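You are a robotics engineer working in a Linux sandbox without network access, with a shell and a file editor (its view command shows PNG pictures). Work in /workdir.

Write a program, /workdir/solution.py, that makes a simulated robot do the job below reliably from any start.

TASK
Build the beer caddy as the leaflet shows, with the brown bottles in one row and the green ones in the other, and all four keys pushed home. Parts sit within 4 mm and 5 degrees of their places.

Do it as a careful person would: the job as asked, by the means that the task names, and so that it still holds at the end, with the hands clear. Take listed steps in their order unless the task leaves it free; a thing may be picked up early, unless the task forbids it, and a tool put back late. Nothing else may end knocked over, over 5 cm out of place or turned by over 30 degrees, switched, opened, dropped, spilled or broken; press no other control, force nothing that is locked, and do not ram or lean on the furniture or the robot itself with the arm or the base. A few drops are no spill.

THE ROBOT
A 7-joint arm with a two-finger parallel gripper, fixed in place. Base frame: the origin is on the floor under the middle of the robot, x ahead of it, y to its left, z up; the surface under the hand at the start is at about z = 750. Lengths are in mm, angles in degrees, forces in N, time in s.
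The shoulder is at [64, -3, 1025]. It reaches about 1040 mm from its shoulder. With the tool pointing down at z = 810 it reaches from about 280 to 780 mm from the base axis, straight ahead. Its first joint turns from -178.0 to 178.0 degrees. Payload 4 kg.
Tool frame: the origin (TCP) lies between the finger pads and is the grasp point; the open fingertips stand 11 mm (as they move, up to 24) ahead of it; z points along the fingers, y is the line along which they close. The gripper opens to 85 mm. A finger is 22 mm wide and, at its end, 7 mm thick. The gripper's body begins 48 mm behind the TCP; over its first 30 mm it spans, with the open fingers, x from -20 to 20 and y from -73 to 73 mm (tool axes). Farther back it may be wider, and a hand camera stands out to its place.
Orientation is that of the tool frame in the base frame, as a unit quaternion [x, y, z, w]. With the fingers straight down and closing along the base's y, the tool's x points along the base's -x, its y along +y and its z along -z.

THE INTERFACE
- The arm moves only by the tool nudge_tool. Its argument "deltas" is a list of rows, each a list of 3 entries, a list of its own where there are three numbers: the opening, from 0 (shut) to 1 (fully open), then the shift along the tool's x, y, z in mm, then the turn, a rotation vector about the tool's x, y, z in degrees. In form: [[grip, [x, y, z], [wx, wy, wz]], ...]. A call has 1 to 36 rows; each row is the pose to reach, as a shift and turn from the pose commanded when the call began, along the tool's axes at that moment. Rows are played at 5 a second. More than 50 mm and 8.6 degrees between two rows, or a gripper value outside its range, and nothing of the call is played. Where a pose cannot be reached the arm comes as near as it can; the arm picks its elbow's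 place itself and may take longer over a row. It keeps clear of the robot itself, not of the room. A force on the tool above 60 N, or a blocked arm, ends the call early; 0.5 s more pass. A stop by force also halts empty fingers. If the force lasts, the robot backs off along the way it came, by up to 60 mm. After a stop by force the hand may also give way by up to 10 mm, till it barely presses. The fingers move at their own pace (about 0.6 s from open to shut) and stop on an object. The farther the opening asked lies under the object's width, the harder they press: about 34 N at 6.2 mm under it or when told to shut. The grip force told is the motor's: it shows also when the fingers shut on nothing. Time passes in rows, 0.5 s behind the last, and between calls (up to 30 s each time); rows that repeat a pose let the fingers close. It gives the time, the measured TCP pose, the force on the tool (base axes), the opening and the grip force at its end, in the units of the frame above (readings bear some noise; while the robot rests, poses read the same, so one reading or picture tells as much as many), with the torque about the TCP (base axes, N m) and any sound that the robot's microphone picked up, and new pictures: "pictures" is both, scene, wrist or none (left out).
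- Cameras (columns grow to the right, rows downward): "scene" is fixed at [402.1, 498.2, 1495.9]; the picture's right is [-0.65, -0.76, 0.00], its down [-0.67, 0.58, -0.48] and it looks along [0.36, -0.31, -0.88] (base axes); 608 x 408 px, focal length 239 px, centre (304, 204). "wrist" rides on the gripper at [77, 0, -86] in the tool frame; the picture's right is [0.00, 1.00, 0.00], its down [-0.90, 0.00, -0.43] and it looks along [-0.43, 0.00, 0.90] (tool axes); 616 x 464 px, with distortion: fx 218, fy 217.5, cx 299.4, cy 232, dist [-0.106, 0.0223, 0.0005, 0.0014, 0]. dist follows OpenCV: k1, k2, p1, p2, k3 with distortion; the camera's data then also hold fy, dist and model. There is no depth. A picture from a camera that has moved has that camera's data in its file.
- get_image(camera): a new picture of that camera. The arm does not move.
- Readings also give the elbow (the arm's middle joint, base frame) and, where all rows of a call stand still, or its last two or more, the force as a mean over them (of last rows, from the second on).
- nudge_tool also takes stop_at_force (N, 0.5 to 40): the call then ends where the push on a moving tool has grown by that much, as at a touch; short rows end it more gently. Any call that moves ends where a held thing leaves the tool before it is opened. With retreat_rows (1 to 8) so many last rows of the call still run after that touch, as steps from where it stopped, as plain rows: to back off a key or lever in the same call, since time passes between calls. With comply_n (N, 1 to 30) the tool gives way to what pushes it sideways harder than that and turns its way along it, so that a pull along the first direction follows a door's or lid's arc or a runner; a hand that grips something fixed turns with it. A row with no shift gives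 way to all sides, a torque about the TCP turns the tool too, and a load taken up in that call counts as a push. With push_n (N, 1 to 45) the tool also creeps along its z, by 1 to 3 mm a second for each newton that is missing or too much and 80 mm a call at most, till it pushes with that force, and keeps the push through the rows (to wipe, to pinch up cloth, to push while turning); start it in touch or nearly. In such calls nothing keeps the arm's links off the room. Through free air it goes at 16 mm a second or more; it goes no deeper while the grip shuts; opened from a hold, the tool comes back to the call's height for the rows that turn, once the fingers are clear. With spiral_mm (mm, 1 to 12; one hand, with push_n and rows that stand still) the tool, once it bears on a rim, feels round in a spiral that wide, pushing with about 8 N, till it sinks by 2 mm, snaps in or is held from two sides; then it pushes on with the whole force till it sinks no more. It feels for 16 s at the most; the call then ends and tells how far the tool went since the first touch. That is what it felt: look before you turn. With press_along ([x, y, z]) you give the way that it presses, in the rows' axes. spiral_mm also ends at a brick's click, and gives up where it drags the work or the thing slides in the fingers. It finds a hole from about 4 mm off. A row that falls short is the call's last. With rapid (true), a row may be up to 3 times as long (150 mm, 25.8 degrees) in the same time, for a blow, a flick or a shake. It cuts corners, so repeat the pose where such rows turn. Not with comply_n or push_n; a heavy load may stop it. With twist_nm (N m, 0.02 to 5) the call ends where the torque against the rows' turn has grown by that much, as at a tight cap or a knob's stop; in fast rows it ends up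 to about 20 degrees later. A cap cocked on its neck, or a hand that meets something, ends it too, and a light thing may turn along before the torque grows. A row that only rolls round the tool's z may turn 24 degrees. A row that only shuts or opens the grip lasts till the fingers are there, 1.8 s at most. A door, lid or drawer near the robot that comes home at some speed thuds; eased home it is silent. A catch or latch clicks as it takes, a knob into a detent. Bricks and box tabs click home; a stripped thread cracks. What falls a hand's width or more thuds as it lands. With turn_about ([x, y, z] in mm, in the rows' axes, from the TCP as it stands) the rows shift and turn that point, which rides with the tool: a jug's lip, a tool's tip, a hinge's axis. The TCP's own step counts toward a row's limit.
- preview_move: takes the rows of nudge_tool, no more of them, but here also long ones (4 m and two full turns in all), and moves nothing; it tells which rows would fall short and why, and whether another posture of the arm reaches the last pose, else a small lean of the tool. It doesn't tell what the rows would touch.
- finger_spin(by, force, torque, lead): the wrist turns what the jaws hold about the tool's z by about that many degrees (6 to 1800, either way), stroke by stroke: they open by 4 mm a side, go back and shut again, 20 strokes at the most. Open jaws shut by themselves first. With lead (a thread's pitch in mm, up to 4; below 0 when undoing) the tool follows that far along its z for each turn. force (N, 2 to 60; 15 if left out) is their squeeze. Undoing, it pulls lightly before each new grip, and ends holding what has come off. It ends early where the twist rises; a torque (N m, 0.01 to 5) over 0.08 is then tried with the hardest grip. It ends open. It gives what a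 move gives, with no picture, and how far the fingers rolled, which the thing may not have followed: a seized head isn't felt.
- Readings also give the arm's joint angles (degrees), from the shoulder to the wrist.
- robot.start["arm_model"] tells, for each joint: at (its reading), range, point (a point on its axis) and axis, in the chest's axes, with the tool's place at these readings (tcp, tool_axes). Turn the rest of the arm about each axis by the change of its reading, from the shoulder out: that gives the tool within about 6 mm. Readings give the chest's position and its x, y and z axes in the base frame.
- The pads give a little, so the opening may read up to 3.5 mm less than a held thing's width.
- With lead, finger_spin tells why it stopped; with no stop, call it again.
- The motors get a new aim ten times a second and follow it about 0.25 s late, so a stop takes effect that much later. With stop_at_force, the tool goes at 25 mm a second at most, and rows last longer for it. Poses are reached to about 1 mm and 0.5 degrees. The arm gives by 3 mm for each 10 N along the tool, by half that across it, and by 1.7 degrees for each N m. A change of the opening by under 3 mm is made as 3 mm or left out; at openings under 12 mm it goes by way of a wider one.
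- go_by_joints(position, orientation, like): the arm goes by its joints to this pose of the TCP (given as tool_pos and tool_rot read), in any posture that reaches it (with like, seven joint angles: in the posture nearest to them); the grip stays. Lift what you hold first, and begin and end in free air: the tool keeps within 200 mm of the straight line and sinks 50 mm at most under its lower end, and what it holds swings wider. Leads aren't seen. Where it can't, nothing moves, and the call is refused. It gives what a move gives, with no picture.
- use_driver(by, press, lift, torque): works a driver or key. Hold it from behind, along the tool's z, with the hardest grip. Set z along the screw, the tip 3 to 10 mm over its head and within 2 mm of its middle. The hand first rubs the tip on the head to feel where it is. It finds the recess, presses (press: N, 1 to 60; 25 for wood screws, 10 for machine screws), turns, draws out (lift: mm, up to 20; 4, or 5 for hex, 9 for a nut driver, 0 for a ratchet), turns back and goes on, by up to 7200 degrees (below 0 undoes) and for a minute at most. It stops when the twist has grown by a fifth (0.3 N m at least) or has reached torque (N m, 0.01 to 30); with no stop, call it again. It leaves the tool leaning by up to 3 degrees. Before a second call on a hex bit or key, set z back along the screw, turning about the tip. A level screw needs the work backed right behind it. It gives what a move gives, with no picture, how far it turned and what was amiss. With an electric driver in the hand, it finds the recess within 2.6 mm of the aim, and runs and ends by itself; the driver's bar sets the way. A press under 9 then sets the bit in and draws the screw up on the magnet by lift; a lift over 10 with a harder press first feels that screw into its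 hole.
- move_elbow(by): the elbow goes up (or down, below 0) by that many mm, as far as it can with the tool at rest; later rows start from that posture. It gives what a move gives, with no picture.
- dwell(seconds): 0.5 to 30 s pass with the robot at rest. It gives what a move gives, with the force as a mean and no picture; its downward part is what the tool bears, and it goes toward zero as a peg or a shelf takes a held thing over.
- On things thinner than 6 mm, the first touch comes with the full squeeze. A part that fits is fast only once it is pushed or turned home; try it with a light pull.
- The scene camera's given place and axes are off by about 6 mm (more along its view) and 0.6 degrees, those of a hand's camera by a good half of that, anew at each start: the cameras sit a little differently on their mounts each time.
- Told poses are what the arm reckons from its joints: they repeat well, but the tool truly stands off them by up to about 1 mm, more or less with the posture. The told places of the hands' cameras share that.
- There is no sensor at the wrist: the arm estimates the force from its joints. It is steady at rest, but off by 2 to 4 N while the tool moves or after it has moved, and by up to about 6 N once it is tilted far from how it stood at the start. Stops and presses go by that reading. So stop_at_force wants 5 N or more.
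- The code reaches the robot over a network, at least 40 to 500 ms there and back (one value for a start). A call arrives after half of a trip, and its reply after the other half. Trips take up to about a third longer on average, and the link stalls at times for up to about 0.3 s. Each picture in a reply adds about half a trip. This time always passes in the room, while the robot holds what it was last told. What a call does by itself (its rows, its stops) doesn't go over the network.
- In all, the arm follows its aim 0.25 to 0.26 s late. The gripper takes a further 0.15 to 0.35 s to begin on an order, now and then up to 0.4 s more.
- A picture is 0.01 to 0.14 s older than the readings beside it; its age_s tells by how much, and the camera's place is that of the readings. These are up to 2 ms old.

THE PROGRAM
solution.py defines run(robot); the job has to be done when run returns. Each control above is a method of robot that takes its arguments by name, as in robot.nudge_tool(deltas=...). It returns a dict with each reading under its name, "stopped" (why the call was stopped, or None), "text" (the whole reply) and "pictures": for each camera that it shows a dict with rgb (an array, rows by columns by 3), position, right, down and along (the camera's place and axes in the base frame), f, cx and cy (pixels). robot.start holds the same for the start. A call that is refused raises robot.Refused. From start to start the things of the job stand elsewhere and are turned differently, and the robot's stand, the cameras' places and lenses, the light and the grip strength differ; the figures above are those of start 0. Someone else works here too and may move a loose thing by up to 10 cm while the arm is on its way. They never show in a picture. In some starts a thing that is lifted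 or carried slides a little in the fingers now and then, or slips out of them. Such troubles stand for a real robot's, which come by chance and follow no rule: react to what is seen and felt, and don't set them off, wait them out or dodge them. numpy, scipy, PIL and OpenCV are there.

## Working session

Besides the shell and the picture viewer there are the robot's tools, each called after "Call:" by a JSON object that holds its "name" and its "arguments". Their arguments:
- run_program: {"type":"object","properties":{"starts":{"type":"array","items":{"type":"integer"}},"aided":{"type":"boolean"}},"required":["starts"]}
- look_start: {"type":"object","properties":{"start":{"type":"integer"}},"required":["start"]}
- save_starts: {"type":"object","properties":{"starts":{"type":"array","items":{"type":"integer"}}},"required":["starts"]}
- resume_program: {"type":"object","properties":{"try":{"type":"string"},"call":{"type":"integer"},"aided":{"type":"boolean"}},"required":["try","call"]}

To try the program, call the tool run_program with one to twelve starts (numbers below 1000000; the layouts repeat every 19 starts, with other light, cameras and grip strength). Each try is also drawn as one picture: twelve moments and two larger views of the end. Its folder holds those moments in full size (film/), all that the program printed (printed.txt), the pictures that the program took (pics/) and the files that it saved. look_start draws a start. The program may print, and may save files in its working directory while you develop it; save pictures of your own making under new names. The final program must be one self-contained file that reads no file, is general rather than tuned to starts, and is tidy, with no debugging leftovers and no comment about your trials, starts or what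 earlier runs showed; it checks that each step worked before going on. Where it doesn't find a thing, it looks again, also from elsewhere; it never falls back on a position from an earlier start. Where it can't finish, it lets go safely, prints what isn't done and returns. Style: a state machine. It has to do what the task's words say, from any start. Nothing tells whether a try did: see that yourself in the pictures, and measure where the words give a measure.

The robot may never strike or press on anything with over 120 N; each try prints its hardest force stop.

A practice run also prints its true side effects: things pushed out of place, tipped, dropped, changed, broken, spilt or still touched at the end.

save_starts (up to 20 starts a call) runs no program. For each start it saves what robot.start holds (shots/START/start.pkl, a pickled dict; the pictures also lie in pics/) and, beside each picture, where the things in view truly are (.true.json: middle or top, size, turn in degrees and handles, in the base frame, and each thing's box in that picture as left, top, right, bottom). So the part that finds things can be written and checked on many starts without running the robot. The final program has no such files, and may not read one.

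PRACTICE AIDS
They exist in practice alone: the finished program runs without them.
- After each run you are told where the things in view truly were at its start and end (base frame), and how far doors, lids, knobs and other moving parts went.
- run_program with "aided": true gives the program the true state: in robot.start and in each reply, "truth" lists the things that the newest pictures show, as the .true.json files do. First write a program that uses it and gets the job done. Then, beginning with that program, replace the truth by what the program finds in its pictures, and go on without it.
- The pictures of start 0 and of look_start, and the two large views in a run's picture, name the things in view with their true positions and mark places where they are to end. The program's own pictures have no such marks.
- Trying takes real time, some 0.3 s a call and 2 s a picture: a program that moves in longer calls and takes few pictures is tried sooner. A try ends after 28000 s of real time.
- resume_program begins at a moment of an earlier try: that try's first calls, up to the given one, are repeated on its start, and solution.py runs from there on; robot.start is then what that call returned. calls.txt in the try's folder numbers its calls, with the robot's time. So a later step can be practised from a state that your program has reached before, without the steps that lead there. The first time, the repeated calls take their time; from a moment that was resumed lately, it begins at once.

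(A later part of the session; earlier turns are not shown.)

```bash
cd /workdir && sed -n 1,260p src/e_find.py
```

```text
# ---------------------------------------------------------------- finding things

class Chart:
    """Level maps of the table's surroundings, as a set of views shows them."""

    def __init__(self, views, low=(190, -750), high=(1050, 750), cell=3.0):
        self.views, self.low, self.cell = views, np.array(low, float), cell
        self.grid = np.stack(np.meshgrid(np.arange(low[0], high[0], cell), np.arange(low[1], high[1], cell)), -1)
        self.maps = {}

    def level(self, colour, z):
        if (colour, z) not in self.maps:
            points = np.dstack([self.grid, np.full(self.grid.shape[:2], z)])
            self.maps[colour, z] = evidence(self.views, colour, points, 0.04 * len(self.views)).astype(np.float32)
        return self.maps[colour, z]

    def match(self, pattern, yaw=0.0):
        """The pattern's score at each cell. A pattern lists (colour, height, weight, points in x and y)."""
        score = 0.0
        for colour, z, weight, points in pattern:
            cells = np.round(points[:, :2] @ turn(z=yaw)[:2, :2].T / self.cell).astype(int)
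            half = np.abs(cells).max()
            kernel = np.zeros((2 * half + 1, 2 * half + 1), np.float32)
            np.add.at(kernel, (cells[:, 1] + half, cells[:, 0] + half), weight / len(cells))
            score = score + cv2.filter2D(self.level(colour, z), -1, kernel, borderType=cv2.BORDER_CONSTANT)
        return score

    def peaks(self, pattern, yaws=(0.0,), count=1, apart=40.0):
        """The best places of a pattern: (score, x, y, yaw)."""
        scores = np.array([self.match(pattern, yaw) for yaw in yaws])
        best, found = scores.max(0), []
        for _ in range(count):
            row, column = np.unravel_index(best.argmax(), best.shape)
            found.append((best[row, column], *self.grid[row, column], yaws[scores[:, row, column].argmax()]))
            best[norm(self.grid - self.grid[row, column]) < apart] = -9
        return found


def outline_pattern(colour, placed, z, base, rim=12.0):
    """The cut through some shapes at a height has the colour, and a rim round it hasn't."""
    points = box(np.arange(-200, 201, 3), np.arange(-200, 201, 3), [z])
    distance = np.min([shape.distance(carry(inv(T), points)) for shape, T in placed], 0)
    return [(colour, base + z, 1.0, points[distance < 0.1]),
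            (colour, base + z, -1.0, points[(distance > 3) & (distance < 3 + rim)])]


def carry_all(poses, points):
    return points @ poses[:, :3, :3].transpose(0, 2, 1) + poses[:, None, :3, 3]


class Block:
    """A box of one material. Its spots lie all over it, each with its share of a face along that face's normal."""

    def __init__(self, colour, worth, centre, size, count):
        self.colour, self.centre, self.half = colour, np.array(centre, float), np.array(size) / 2
        steps = (np.arange(count) + 0.5) / count - 0.5
        spots = np.vstack([np.roll(box((-0.5, 0.5), steps, steps), axis, 1) for axis in range(3)])
        self.spots, self.areas = self.centre + spots * size, worth * np.trunc(2 * spots) * np.prod(size) / size / count ** 2

    def hides(self, points, sights):
        """For each line of sight, which of the points lie behind the box."""
        ends = [(self.centre + side * self.half - points) / (sights[:, None] + 1e-9) for side in (1, -1)]
        return np.maximum(np.minimum(*ends).max(2), 0) < np.maximum(*ends).min(2)


KEY_HEAD = np.array([0.0, 0.0, 33.0])
KEY_BLOCKS = Block("orange", 1.0, KEY_HEAD, (14, 22, 22), 4), Block("shank", 0.6, (0, 0, 11.5), (13, 9, 21.5), 3)


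def key_likeness(views, poses):
    """The area of a key's outline that has its colours, less the area that hasn't, in units of its head."""
    total, weight = 0.0, 0.1
    for view in views:
        sight = view.eye - carry(poses[0], KEY_HEAD)
        sights = sight / norm(sight) @ poses[:, :3, :3]
        shown = sample(view.unmasked, view.pixels(carry(poses[0], KEY_BLOCKS[0].spots))).mean() ** 2
        for block, other in (KEY_BLOCKS, KEY_BLOCKS[::-1]) if shown > 0.1 else ():
            pixels = view.pixels(carry_all(poses, block.spots))
            agreement = (2 * view.tint(block.colour, pixels) - 1) * sample(view.unmasked, pixels)
            areas = np.maximum(sights @ block.areas.T, 0) * ~other.hides(block.spots, sights)
            total = total + shown * np.sum(agreement * areas, 1) / 550
        weight += shown
    return total / weight + np.zeros(len(poses))


def likeness(views, kind, poses):
    """For each pose of a part, how well its marks show their colours (0 to 1)."""
    poses = np.asarray(poses).reshape(-1, 4, 4)
    if kind is key_kind:
        return key_likeness(views, poses)
    total = 0.0
    for colour, points in kind.marks:
        total = total + evidence(views, colour, carry_all(poses, points)).mean(1) * len(points)
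    return total / sum(len(points) for _, points in kind.marks)


def poses_from(values):
    poses = np.tile(np.eye(4), (len(values), 1, 1))
    poses[:, :3, :3], poses[:, :3, 3] = Rotation.from_rotvec(values[:, 3:], degrees=True).as_matrix(), values[:, :3]
    return poses


def settle(views, kind, pose, leeway, tries=150):
    """Varies a pose along and about the base axes till the part's colours agree best."""
    pivot = shift(*carry(pose, KEY_HEAD if kind is key_kind else kind.shape.centre))
    chance = np.random.default_rng(0)
    mean, spread = np.zeros(6), np.array(leeway, float)
    for _ in range(5):
        values = mean + spread * chance.standard_normal((tries, 6))
        best = values[np.argsort(-likeness(views, kind, pivot @ poses_from(values) @ inv(pivot) @ pose))[:tries // 12]]
        mean, spread = best.mean(0), np.minimum(1.2 * best.std(0), spread)
    pose = pivot @ screw(mean) @ inv(pivot) @ pose
    return likeness(views, kind, pose)[0], pose


def fit_pose(views, placed, pose, leeway, others=(), reaches=(5, 3, 2, 2)):
    """Fits a rigid group of shapes by its edges, shifting and turning it along and about the base axes."""
    pivot = shift(*carry(pose @ placed[0][1], placed[0][0].centre))
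    free = np.flatnonzero(leeway)

    def moved(values):
        full = np.zeros(6)
        full[free] = values
        return pivot @ screw(full) @ inv(pivot) @ pose

    fit = fit_edges(views, lambda values, _: [(shape, moved(values) @ T) for shape, T in placed],
                    np.array(leeway, float)[free], reaches, others, group=len(placed))
    fit.pose = moved(fit.values)
    return fit


def level_leeway(mm, degrees):
    return mm, mm, 0, 0, 0, degrees


def alone(shape):
    return [(shape, np.eye(4))]


def calibrate(views, floor, reaches, others=()):
    """Finds the correction of the camera's place together with the floor's pose. Returns that pose."""
    def moved(values):
        return floor @ flat(values[6], values[7], 0, values[8])

    fit = fit_edges(views, lambda values, _: [(FLOOR, moved(values))], (5, 5, 5, 0.6, 0.6, 0.6, 5, 5, 4), reaches, others,
                    mount=lambda values: screw(values[:6]), start=np.r_[unscrew(views[0].camera.mount), 0, 0, 0])
    return moved(fit.values) if fit.share > 0.3 else None


def spot_floor(chart):
    score, x, y, yaw = chart.peaks(outline_pattern("wood", alone(FLOOR), 25, TABLE), np.arange(0, 180, 4))[0]
    return flat(x, y, TABLE, yaw) if score > 0.4 else None


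def find_rack(chart):
    panels = [(kind.shape, T) for kind, T in RACK_SLOTS]
    pale = [(kind.shape, T) for kind, T in RACK_SLOTS if kind is not side_kind]
    base = TABLE + BOARD
    pattern = outline_pattern("bright", pale[:3], 50, base, 20) + outline_pattern("bright", pale[3:], 200, base, 30)
    pattern.append(("table", base, -1.0, box((-150, -135, 135, 150), np.arange(-190, 20, 10), [0])))
    pattern.append(("table", base, 1.0, box((-175, 175), np.arange(-190, 60, 10), [0])))
    score, x, y, yaw = chart.peaks(pattern, np.arange(-45, 46, 3))[0]
    fit = max((fit_pose(chart.views, panels + alone(RACK), flat(x, y, base, yaw) @ shift(y=across), level_leeway(5, 3), (),
                        (6, 4, 3, 2)) for across in (0, 5, -5, 10, -10)), key=lambda fit: fit.merit)
    return fit.pose if score > 0.7 and fit.share > 0.35 else None


def find_tray(chart):
    base = TABLE + BOARD
    xs, ys = np.arange(-150, 151, 10), np.arange(-70, 181, 10)
    pattern = outline_pattern("wood", alone(Shape(TRAY.solids[1:5])), 23, base) + [
        ("table", base, -1.0, np.vstack([box(xs, (-72, 182), [0]), box((-150, 150), ys, [0])])),
        ("table", base, 1.0, np.vstack([box(xs, (-90, 200), [0]), box((-168, 168), ys, [0])]))]
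    score, x, y, yaw = chart.peaks(pattern, np.arange(-45, 46, 3))[0]
    fit = max((fit_pose(chart.views, alone(TRAY), flat(x + dx, y + dy, base, yaw), level_leeway(4, 3), (), (4, 3, 2, 2))
               for dx, dy in ((0, 0), (5, 0), (-5, 0), (0, 5), (0, -5))), key=lambda fit: fit.merit)
    return fit.pose if score > 0.5 and fit.share > 0.3 else None


def find_leaflet(chart):
    def band(z, xs):
        return box(xs, [LEAFLET_SLOPE * z], [0])

    wide = np.arange(-200, 201, 10)
    pattern = [("white", TABLE + 12, 1.0, band(12, wide)), ("white", TABLE, -1.0, box(wide, (-8, -16), [0])),
               ("white", TABLE + 220, 0.5, band(220, wide)), ("white", TABLE + 120, 1.0, band(120, (-202, -190, 190, 202))),
               ("white", TABLE + 120, -1.0, band(120, (-230, -220, 220, 230)))]
    score, x, y, yaw = chart.peaks(pattern, np.arange(-140, -39, 2))[0]
    return flat(x, y, TABLE, yaw) if score > 1.0 else None


def find_table(chart):
    """The room over the table's top."""
    green = cv2.morphologyEx((chart.level("table", TABLE) > 0.6).astype(np.uint8), cv2.MORPH_OPEN, np.ones((7, 7)))
    outline = cv2.approxPolyDP(cv2.convexHull(cv2.findNonZero(green)), 1.0, True)[:, 0] * chart.cell + chart.low
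    return Shape([np.array([(x, y, z) for x, y in outline for z in (0, 2 * TABLE)])])


def lying(kind, centre, yaw, roll=0.0):
    """A bottle or key on its side, with its head or neck along yaw."""
    return shift(*centre) @ turn(z=yaw) @ turn(y=90) @ turn(z=roll) @ shift(*-kind.shape.centre)


def refit_bottle(views, kind, pose, others=()):
    if tilt_of(pose) < 45:
        return fit_pose(views, alone(BOTTLE), pose, (4, 4, 0, 0, 0, 0), others, (4, 3, 2, 2))
    return fit_pose(views, alone(BOTTLE), pose, (5, 5, 4, 4, 4, 4), others, (6, 4, 3, 2))


def find_bottles(chart, world, kind, count):
    """Poses of up to `count` loose bottles of a kind, standing or lying."""
    (glass, _), (cap, _) = kind.marks
    views, starts = chart.views, []
    standing = [(cap, TABLE + 195, 1.0, circle(7, 0)), (cap, TABLE + 195, -0.7, circle(24, 0)),
                (glass, TABLE + 150, 0.7, circle(6, 0)), (glass, TABLE + 70, 0.7, circle(15, 0))]
    for _, x, y, _ in chart.peaks(standing, count=count + 3):
        starts.append(settle(views, kind, shift(x, y, world.ground((x, y, 0))), (4, 4, 0, 0, 0, 0), tries=60)[1])
    on_its_side = outline_pattern(glass, [(BOTTLE, lying(kind, (0, 0, 0), 0))], 0, TABLE + 30)
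    for _, x, y, yaw in chart.peaks(on_its_side, np.arange(0, 360, 10), 3, 70):
        starts.append(settle(views, kind, lying(kind, (x, y, world.ground((x, y, 0)) + 27.6), yaw), (3, 3, 3, 3, 3, 3))[1])
    offers = []
    for start in starts:
        fit = refit_bottle(views, kind, start)
        offers.append((likeness(views, kind, fit.pose)[0] * min(fit.share, fit.count / 250), fit.pose))
    found, axis = [], box([0], [0], np.arange(20, 181, 10))
    taken = [(t.shape, t.pose) for t in world.built()] + world.fixtures()
    for score, pose in sorted(offers, key=lambda offer: -offer[0]):
        free = all(shape.distance(carry(inv(T) @ pose, axis)).min() > 4 for shape, T in taken + found)
        if score > 0.2 and free and len(found) < count:
            found.append((BOTTLE, pose))
    return [pose for _, pose in found]


def fit_key(views, world, head):
    """Tries the ways a key can rest or lean near a point, and returns the best score and pose."""
    ground, offers = world.ground(head), []
    others = [(shape, T) for shape, T in world.bodies() if shape is not KEY]
    rests = [(np.eye(4), ground + 33, 180), (turn(y=90), ground + 7, 360), (turn(x=90), ground + 11, 360),
             (turn(x=180), ground + 11, 180)]
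    if ground > TABLE and norm(carry(world.tray, SOCKETS)[:, :2] - head[:2]).min() < 12:
        rests[0] = np.eye(4), ground + SOCKET_TOP + 11, 180

    def offer(start, search, leeway, handicap):
        fit = fit_pose(views, alone(KEY), settle(views, key_kind, start, search)[1], leeway, others, (2, 1.5))
        gap = Space([(shape, T) for shape, T in others if shape is not TRAY or handicap]).clearance(carry(fit.pose, KEY.surface), 9)
        handicap += 0.04 * max(0, -1 - gap, (gap - 2) * (handicap > 0)) + 0.1 * (fit.pose[2, 2] < -0.7)
        offers.append((0.7 * likeness(views, key_kind, fit.pose)[0] + 0.5 * fit.share - handicap, fit.pose))

    def orange_spot(heights):
        around, lump = box(np.arange(-14, 15, 2), np.arange(-14, 15, 2), heights), box((-6, 6), (-6, 6), (-6, 6))
        spots = around + (head[0], head[1], 0)
        return spots[(evidence(views, "orange", spots[:, None] + lump).mean(1) - 0.004 * norm(around[:, :2])).argmax()]

    for rest, z, period in rests:
        x, y, _ = orange_spot([z])
        tried = [flat(x + dx, y + dy, z, yaw) @ rest @ shift(*-KEY_HEAD)
                 for yaw in range(0, period, 15) for dx in (-2, 0, 2) for dy in (-2, 0, 2)]
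        offer(tried[likeness(views, key_kind, tried).argmax()], level_leeway(1.5, 8), level_leeway(1.5, 6), 0.0)
```

```bash
cd /workdir && sed -n 260,500p src/e_find.py; cat src/f_arm.py
```

```text
        offer(tried[likeness(views, key_kind, tried).argmax()], level_leeway(1.5, 8), level_leeway(1.5, 6), 0.0)
    turns = poses_from(np.c_[np.zeros((1500, 3)), Rotation.random(1500, 0).as_rotvec(degrees=True)])
    tried = shift(*orange_spot(np.arange(TABLE + 7, ground + 40, 2))) @ turns @ shift(*-KEY_HEAD)
    leaning = [*tried[np.argsort(-likeness(views, key_kind, tried))[:5]]]
    for start in leaning + [pose for _, pose in sorted(offers, key=lambda offer: -offer[0])[:3]]:
        offer(start, (2, 2, 3, 12, 12, 12), (1.5, 1.5, 1.5, 6, 6, 6), 0.07)
    return max(offers, key=lambda offer: offer[0])


def find_keys(chart, world, count, known):
    """Poses of up to `count` loose keys. Besides the orange spots, the places where keys were are looked at."""
    offers = []
    for z in TABLE + np.arange(8, 45, 9):
        pattern = [("orange", z, 1.0, circle(4, 0, 6)), ("orange", z, -1.0, circle(21, 0, 16))]
        offers += [(score, np.array([x, y, z])) for score, x, y, _ in chart.peaks(pattern, count=8, apart=18) if score > 0.55]
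    found, tried = [], [carry(t.pose, KEY_HEAD) for t in world.built(key_kind)]
    for score, head in sorted(offers, key=lambda offer: -offer[0]) + [(0.3, carry(pose, KEY_HEAD)) for pose in known]:
        if all(norm((head - other) * (1, 1, 0.4)) > 17 for other in tried) and sum(m > 1 for m, _ in found) <= count:
            fit, pose = fit_key(chart.views, world, head)
            if score + fit > 0.6 and all(norm(carry(pose, KEY_HEAD) - other) > 12 for other in tried):
                found.append((score + fit - 0.25 * world.doubted(carry(pose, KEY.centre)), pose))
            tried += [head, carry(pose, KEY_HEAD)]
    return [pose for _, pose in sorted(found, key=lambda offer: -offer[0])[:count]]


def refit(views, world, thing):
    """Fits a loose part near its last pose. The fit's `found` tells whether the part is there."""
    others = world.bodies([thing])
    resting = np.abs(thing.pose[2, :3]).max() > 0.999
    if thing.kind in BOTTLES:
        fit = refit_bottle(views, thing.kind, thing.pose, others)
    elif thing.kind is key_kind:
        leeway = level_leeway(2, 5) if resting else (1.5, 1.5, 1, 3, 3, 3)
        fit = fit_pose(views, alone(KEY), thing.pose, leeway, others, (4, 3, 2, 2))
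    else:
        leeway = level_leeway(3, 1.5) if resting else (2, 2, 1, 1, 1, 1)
        fit = fit_pose(views, alone(thing.shape), thing.pose, leeway, others, (6, 4, 3, 2))
    fit.found = fit.share > (0.4 if thing.kind in BOTTLES else 0.5) and fit.count > 12
    return fit


class Sighting:
    """The edges of a held part, just where a picture shows them, in the tool's frame.

    Later pictures tell how the part has moved about the spot where the pads bear on it. Of the six `values` of that
    move, the even ones are a slide and a swivel between the pads, and the odd ones the fingers' play.
    """

    def __init__(self, view, kind, held, width, others):
        shape, eye = BOTTLE_CLOSE_UP if kind in BOTTLES else kind.shape, carry(inv(view.tool), view.eye)
        pads = box(np.arange(-10.5, 11), (width / 2 - 0.5, 0.5 - width / 2), fingertip(width) - np.arange(0.5, 38))
        gaps = shape.distance(carry(inv(held), pads))
        self.pivot = shift(*pads[gaps < max(gaps.min(), -0.4) + 0.3].mean(0))
        self.looseness = 3 if kind in BOTTLES else 1
        self.values, self.downs = np.zeros(6), []
        self.note_down(view)

        points, ways = shape.edges(carry(inv(held), eye))
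        points, ways = carry(held, points), ways @ held[:3, :3].T
        pixels = view.pixels(carry(view.tool, points))
        along = view.pixels(carry(view.tool, points + ways)) - pixels
        level = np.abs(along[:, 0]) > np.abs(along[:, 1])
        kept = ~shape.hides(carry(inv(held), eye), carry(inv(held), points)) & ~fingers(width + 1).hides(eye, points)
        lengthwise = kept & ~level & view.frames(pixels) & view.past_palm(points)
        every = 1 + lengthwise.sum() // 70
        kept = kept & level | lengthwise & (np.cumsum(lengthwise) % every == 0)
        weights = shape.spacing * np.where(level, 5.5 / width, 0.085 * every * norm(along))
        self.points, ways, self.level, weights = points[kept], ways[kept], level[kept], weights[kept]

        shown = ~np.any([body.hides(carry(inv(T), view.eye), carry(inv(T) @ view.tool, self.points)) for body, T in others], 0)
        self.weights = weights * shown
        offset = self.locate(view, box(*[np.arange(-2, 2.1, 0.4)] * 2, np.arange(-1, 1.1, 0.2)),
                             lambda moves: 0.5 * norm(moves / (0.9, 0.9, 0.4)) ** 2)[0]
        self.play = self.pose(offset * (0, 1, 0, 1, 0, 1))
        points = carry(view.tool @ self.pose(offset), self.points)
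        pixels, _, contrast = find_edges(view, points, ways @ view.tool[:3, :3].T, 1.5)
        shown &= view.frames(pixels) & view.past_palm(carry(inv(view.tool), points))
        clear = shown & (contrast > 7)
        points[clear] = (view.eye + view.rays(pixels) * norm(points - view.eye)[:, None])[clear]
        self.points, self.weights = carry(inv(view.tool), points), weights * np.select([clear, shown], [1, 0.4], 0.7)

    def note_down(self, view):
        self.downs.append(np.arctan2(-view.tool[2, 0], -view.tool[2, 2]))

    def pose(self, values):
        return self.pivot @ screw(values) @ inv(self.pivot)

    def locate(self, view, moves, cost):
        """Breeds the likeliest values from a list of moves between the pads, each of which has its cost. Returns them
        with the share of the edges that the picture bears out."""
        def agreement(values, which=slice(None)):
            points = carry_all(self.pivot @ poses_from(values) @ inv(self.pivot), self.points[which])
            pixels = view.pixels(carry(view.tool, points))
            weights = self.weights[which] * (view.frames(pixels) & view.past_palm(points))
            return np.sum(weights * (view.on_edge(pixels, self.level[which]) - 0.45), 1), weights.sum(1)

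        chance, jitter = np.random.default_rng(len(self.downs)), np.array([0.5, 0.7, 0.7, 0.2, 0.4, 0.3])
        first = np.zeros((len(moves), 6))
        first[:, ::2] = moves
        values = first = first[np.argsort(cost(moves) - agreement(first, self.level)[0])[:400]]
        merits = np.full(len(values), -np.inf)
        for keep, scale in ((400, 1), (200, 0.5), (100, 0.4), (40, 0.3), (1, 0.15)):
            tried = chance.choice(first if scale >= 0.5 else values, 1200)
            tried[:, 1::2] = chance.choice(values[:20], 1200)[:, 1::2]
            tried += scale * jitter * chance.standard_normal(tried.shape)
            values = np.vstack([values, tried])
            merits = np.r_[merits, agreement(tried)[0] - cost(tried[:, ::2]) - 0.5 * norm((tried / jitter)[:, 1::2]) ** 2]
            best = np.argsort(-merits)[:keep]
            values, merits = values[best], merits[best]
        score, weight = agreement(values)
        return values[0], 0.45 + score[0] / (weight[0] + 1)

    def follow(self, view):
        """How the part has moved since the last look, whether that was a slide, and the share of its edges that the
        picture bears out. A slide goes downward, as that was at some time since the part was taken."""
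        self.note_down(view)
        low, high = min(self.downs), max(self.downs)

        def cost(moves):
            length, way, swivel = norm(moves[:, :2]), np.arctan2(*moves.T[:2]), moves[:, 2] / self.looseness
            aside = length * np.sin(np.minimum(np.abs(way - np.clip(way, low, high)), np.pi / 2))
            return 1.7 * np.log1p((length ** 2 + swivel ** 2) / 0.3) + 0.5 * (aside / (0.4 + 0.07 * length)) ** 2 + swivel ** 2 / 50

        length, way, swivel = box(np.arange(0, 26, 0.6), np.linspace(low, high, 1 + int((high - low) / 0.2)),
                                  np.arange(-8 * self.looseness, 8 * self.looseness, 0.4)).T
        before = self.values
        moves = np.vstack([np.c_[length * np.sin(way), length * np.cos(way), swivel], [before[::2]] * 30])
        self.values, share = self.locate(view, moves, lambda moves: np.minimum(cost(moves - before[::2]), cost(moves) + 2))
        slid = norm((self.values - before)[::2]) > 1.2
        if not slid:
            self.values[::2] = before[::2]
        return self.pose(self.values) @ inv(self.pose(before)), slid, share


def fit_with_caddy(views, world, thing, place, leeway, starts=((0, 0, 0, 0, 0, 0),), pushes=(), sways=()):
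    """Fits six values of a part, whose pose is place(values, view, caddy, sway), together with the caddy's pose, the
    handle's sway and the lean of each end. Of several starts for the part, and for how far the caddy or the
    handle was pushed along its length, the one that the pictures bear out best wins."""
    built = [t for t in world.built() if t is not thing and t.kind not in BOTTLES]
    ends, others = world.built(end_kind), world.bodies(built + [thing])

    def caddy(values):
        return levelled(world.floor.pose) @ flat(*values[6:10]), world.sway + values[10]

    def layout(values, view):
        pose, sway = caddy(values)
        leans = {end: turn(x=lean) for end, lean in zip(ends, values[11:])}
        return [(thing.shape, place(values[:6], view, pose, sway))] + [
            (t.shape, pose @ swayed(t.seat, sway) @ leans.get(t, np.eye(4))) for t in built]

    def fit_from(part, push=0, sway=0):
        start = np.r_[part, push, 0, 0, 0, sway, np.zeros(len(ends))]
        fit = fit_edges(views, lambda values, view: layout(values + start, view),
                        np.r_[leeway, 3, 3, 0.5, 1.5, 2, [0.3] * len(ends)], (6, 4, 3, 2, 2), others)
        fit.values = fit.values + start
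        fit.caddy, fit.sway = caddy(fit.values)
        fit.merit -= (5 + norm(start)) * start.any()
        return fit

    fits = [fit_from(start) for start in starts] + [fit_from(starts[0], push) for push in pushes]
    if any(t.kind is handle_kind for t in built):
        fits += [fit_from(starts[0], 0, sway) for sway in sways]
    return max(fits, key=lambda fit: fit.merit)


def fit_hold(view, world, thing, held, leeway, pushes=()):
    """Fits a part's pose in the hand, close to where it is thought to be."""
    fit = fit_with_caddy([view], world, thing, lambda values, *_: view.tool @ screw(values) @ held,
                         leeway * np.array([1.5, 0.3, 1.2, 0.2, 0.6, 0.3]), pushes=pushes, sways=(3, -3, *pushes))
    fit.held = screw(fit.values[:6]) @ held
    return fit


def fit_seat(views, world, thing, along):
    """Fits how far a part is off its seat, in the caddy's axes; it may have stopped short on its way along a direction.
    The fit's `error` is that as a share of what the task allows."""
    def place(values, _, caddy, sway):
        seat = swayed(thing.seat, world.sway if thing.kind is handle_kind else sway)
        pivot = shift(*carry(seat, thing.shape.centre))
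        return caddy @ pivot @ screw(values) @ inv(pivot) @ seat

    shortfalls = (0, 3, -3, 6, -6, 10, -10) if thing.kind is handle_kind else (0, 4, 8, 14, 22, 30)
    starts = [np.r_[-short * along, 0, 0, 0] for short in shortfalls]
    starts += [np.array([0, -12.5 * side, -2.5, 27 * side, 0, 0]) for side in (1, -1) if thing.kind is long_kind]
    fit = fit_with_caddy(views, world, thing, place, (2, 2, 2, 1.5, 1.5, 1.5), starts, sways=(3, -3, 6, -6, 9, -9))
    fit.pose = place(fit.values[:6], None, fit.caddy, fit.sway)
    fit.error = max(norm(fit.values[:3]) / 4, norm(fit.values[3:6]) / 5)
    if thing.kind is handle_kind:
        fit.error = max(norm(fit.values[1:3]) / 4, norm(fit.values[3:6]) / 3)
    return fit


def locate_caddy(chart, world):
    """Finds what is built so far, where it was or elsewhere."""
    placed = [(t.shape, swayed(t.seat, world.sway)) for t in world.built() if t.kind not in BOTTLES]
    others, before = world.bodies(world.things), levelled(world.floor.pose)
    pattern = outline_pattern("wood", alone(FLOOR), 25, TABLE) if len(placed) < 5 else []
    for z in (100, 200) if len(placed) > 1 else ():
        pattern += outline_pattern("bright", [(END, t.seat) for t in world.built(end_kind)], z, TABLE, 25)
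    spots = chart.peaks(pattern, np.arange(0, 360 if len(placed) == 2 else 180, 4), 3)
    starts = [before] + [flat(x, y, TABLE, yaw + spin) for _, x, y, yaw in spots for spin in (0, 180)]
    fits = [fit_pose(chart.views, placed, T, level_leeway(4, 3), others, (8, 6, 4, 3, 2)) for T in starts
            if len(placed) == 1 or abs(wrap(yaw_of(T) - yaw_of(before))) < 90]
    best = max(fits, key=lambda fit: fit.share)
    if best.share > 0.3:
        world.set_caddy(min((best.pose @ spin for spin in floor_kind.symmetries),
                            key=lambda T: abs(wrap(yaw_of(T) - yaw_of(before)))))
    return best.share > 0.3


def find_panel(chart, world, thing):
    """The pose of a loose panel or of the handle, or None."""
    others = world.bodies([thing])
    fits = [fit_pose(chart.views, alone(thing.shape), thing.pose @ shift(x, y), level_leeway(2, 0.5), others, (3, 2, 2))
            for x in (0, 5, -5, 10, -10, 16, -16) for y in (0, 5, -5)]
    best = max(fits, key=lambda fit: fit.merit)
    return best.pose if best.share > 0.4 else None


def take_stock(chart, world):
    """Finds the loose bottles and keys anew. One that is where it was stays the same thing."""
    def enter(kind, poses):
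        for pose in poses:
            thing = Thing(kind, pose)
            thing = next((t for t in before if t.kind is kind and norm(t.middle - thing.middle) < 5), thing)
            thing.pose = pose
            world.things.append(thing)

    before = world.small()
    world.things = [t for t in world.things if t not in before]
    for kind in BOTTLES:
        enter(kind, find_bottles(chart, world, kind, 3 - len(world.built(kind))))
    hiding = [(t.shape, t.pose) for t in world.things if t.kind in BOTTLES]
    hiding += [(LEAFLET, world.leaflet)] * (world.leaflet is not None)
    uncovered = Chart([view.ignoring(hiding) for view in chart.views])
    enter(key_kind, find_keys(uncovered, world, 4 - len(world.built(key_kind)), [t.pose for t in before if t.kind is key_kind]))


# ---------------------------------------------------------------- the arm

SHOULDER = np.array([60.0, 0.0, 1025.0])
UPPER_ARM, FOREARM, HAND_LENGTH = 420.8, 314.3, 309.5
ROLL_LIMIT = 168.0
FULL_OPENING = 85.0


def joint_angles(T):
    """The joint angles of the elbow-up arm at a tool pose, and the room that it has to its reach (about degrees)."""
    wrist = T[:3, 3] - HAND_LENGTH * T[:3, 2] - SHOULDER
    reach = min((norm(wrist) - 242) / 2, (722 - norm(wrist)) / 2, (norm(wrist[:2]) - 150) / 2)
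    span = np.clip(norm(wrist), 242, 722)
    bend = np.arccos((span ** 2 - UPPER_ARM ** 2 - FOREARM ** 2) / (2 * UPPER_ARM * FOREARM))
    lean = np.arccos(wrist[2] / norm(wrist)) - np.arcsin(FOREARM * np.sin(bend) / span)
    R = (turn(z=bearing(wrist)) @ turn(y=np.degrees(lean + bend)))[:3, :3].T @ T[:3, :3] * (-1, -1, 1)
    return np.degrees([np.arctan2(wrist[1], wrist[0]), lean, 0.0, bend, -np.arctan2(R[1, 2], R[0, 2]),
                       np.arccos(np.clip(R[2, 2], -1, 1)), -np.arctan2(R[2, 1], -R[2, 0])]), reach


def posture(T):
    """For the elbow-up arm at a tool pose: room to its limits (about degrees), the last joint's angle, the elbow."""
    (swing, lean, _, _, twist, nod, roll), reach = joint_angles(T)
    swing, lean = np.radians([swing, lean])
    elbow = SHOULDER + UPPER_ARM * np.array([np.sin(lean) * np.cos(swing), np.sin(lean) * np.sin(swing), np.cos(lean)])
    return min(reach, 140 - abs(twist), nod - 10, 114 - nod), roll, elbow


def reach_room(poses, roll=None):
    """The least room to the arm's limits along some poses. Given the last joint's angle now, the first pose is the
    present one, and the way is only asked not to lead farther beyond a limit than that is."""
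    least, allowance = 99.0, None
    for T in poses:
        room, angle, _ = posture(T)
        start = roll is not None and allowance is None
        roll = angle if roll is None else roll + wrap(angle - roll)
        rooms = np.array([room, ROLL_LIMIT - abs(roll)])
        if allowance is None:
            allowance = np.maximum(0.0, 6.0 - rooms) * start
        least = min(least, np.min(rooms + allowance))
        if least < 0:
            break
    return least


def blend(A, B, fractions, winding=0):
    """Poses between A and B. The turn about the upright takes `winding` extra rounds."""
    change = Rotation.from_matrix(B[:3, :3] @ A[:3, :3].T).as_quat()
    roll = wrap(2 * np.degrees(np.arctan2(change[2], change[3]))) + 360 * winding
    rest = unscrew(inv(turn(z=roll) @ A) @ B)[3:]
    poses = []
    for f in fractions:
        T = turn(z=roll * f) @ A @ turn(*rest * f)
        T[:3, 3] = A[:3, 3] + f * (B[:3, 3] - A[:3, 3])
        poses.append(T)
    return poses


def leg(A, B, step=40.0, winding=0, degrees=8.0):
    """Evenly spaced poses from A (left out) to B, no farther apart than a row may be."""
    probe = blend(A, B, (0.0, 0.01), winding)
    angle = 100 * norm(unscrew(inv(probe[0]) @ probe[1])[3:])
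    count = max(1, int(np.ceil(max(norm(B[:3, 3] - A[:3, 3]) / step, angle / degrees) - 1e-6)))
    return blend(A, B, np.arange(1, count + 1) / count, winding)


def chain(poses, step):
    return poses[:1] + [T for A, B in zip(poses, poses[1:]) for T in leg(A, B, step)]


class Arm:
    """Moves the tool to poses in the base frame, and keeps the newest readings.

    Rows count from the commanded pose, which the robot doesn't tell; `aim` is a running estimate of it.
    """

    def __init__(self, robot):
        self.robot, self.camera = robot, Camera()
        self.opening = FULL_OPENING
        self.read(robot.start)
        self.forget_aim()
        self.camera.place = inv(self.pose) @ self.view().told

    def read(self, reply):
        self.reply = reply
        self.pose = shift(*reply["tool_pos"])
        self.pose[:3, :3] = Rotation.from_quat(reply["tool_rot"]).as_matrix()
        self.force = np.array(reply["ft_force"], float)
        self.width = float(reply["gripper_width"])
        self.roll = float(reply["joint angles"][-1])

    def forget_aim(self):
        self.aim, self.doubt = self.pose.copy(), np.array([3.0, 0.4]) ** 2

    def learn_aim(self):
        """Draws the estimate toward the measured pose; for a tool that touches nothing."""
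        gain = self.doubt / (self.doubt + np.array([0.4, 0.08]) ** 2)
        self.aim = self.aim @ screw(np.repeat(gain, 3) * unscrew(inv(self.aim) @ self.pose))
        self.doubt = (1 - gain) * self.doubt + np.array([0.15, 0.02]) ** 2

    def play(self, poses, opening=None, free=False, **options):
        """Plays the poses as rows. Returns False if the arm was stopped or fell short."""
        if opening is not None:
            self.opening = float(np.clip(opening, 0, FULL_OPENING))
        for first in range(0, len(poses), 36):
            batch = poses[first:first + 36]
            rows = [unscrew(inv(self.aim) @ T) for T in batch]
            self.read(self.robot.nudge_tool(
                deltas=[[self.opening / FULL_OPENING, row[:3].tolist(), row[3:].tolist()] for row in rows],
                pictures="none", **options))
            self.fell_short = "out of reach" in self.reply["text"]
            if self.reply["stopped"] or self.fell_short:
                self.forget_aim()
                return False
            self.doubt[0] += self.doubt[1] * np.radians(norm(rows[-1][:3])) ** 2
            self.aim = batch[-1].copy()
        if free:
            self.learn_aim()
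        return True

    def move(self, *goals, step=40.0, **options):
        return self.play(chain([self.aim, *goals], step)[1:] + [goals[-1]], **options)

    def lift_elbow(self):
        """The elbow sinks sideways as the hand rolls; this brings it back up."""
        sag = posture(self.pose)[2][2] - self.reply["elbow"][2]
        if sag > 35:
            self.read(self.robot.move_elbow(by=float(sag)))
            self.doubt += np.array([0.7, 0.1]) ** 2
            self.learn_aim()

    def twisted(self):
        """Whether the upper arm is bent back over the first joint, or the wrist is flipped; both limit the reach."""
        angles = self.reply["joint angles"]
        return abs(wrap(angles[0] - joint_angles(self.pose)[0][0])) > 75 or angles[5] < 0

    def untwist(self, height):
        goal = hand_pose((*self.aim[:2, 3] * 480 / norm(self.aim[:2, 3]), height), bearing(self.aim[:3, 3]) - 90)
        self.read(self.robot.go_by_joints(position=goal[:3, 3].tolist(), like=joint_angles(goal)[0].tolist(),
                                          orientation=Rotation.from_matrix(goal[:3, :3]).as_quat().tolist()))
        self.forget_aim()

    def give(self, force):
        """How far the arm gives way to a force."""
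        along = self.pose[:3, 2]
        return 0.15 * (force + along * (along @ force))

    def grip(self, opening):
        self.play([self.aim], opening)
        self.doubt[0] += 1.0

    def view(self):
        return View(self.robot.get_image(camera="wrist")["pictures"]["wrist"], self.camera, self.pose.copy(), self.width)
```

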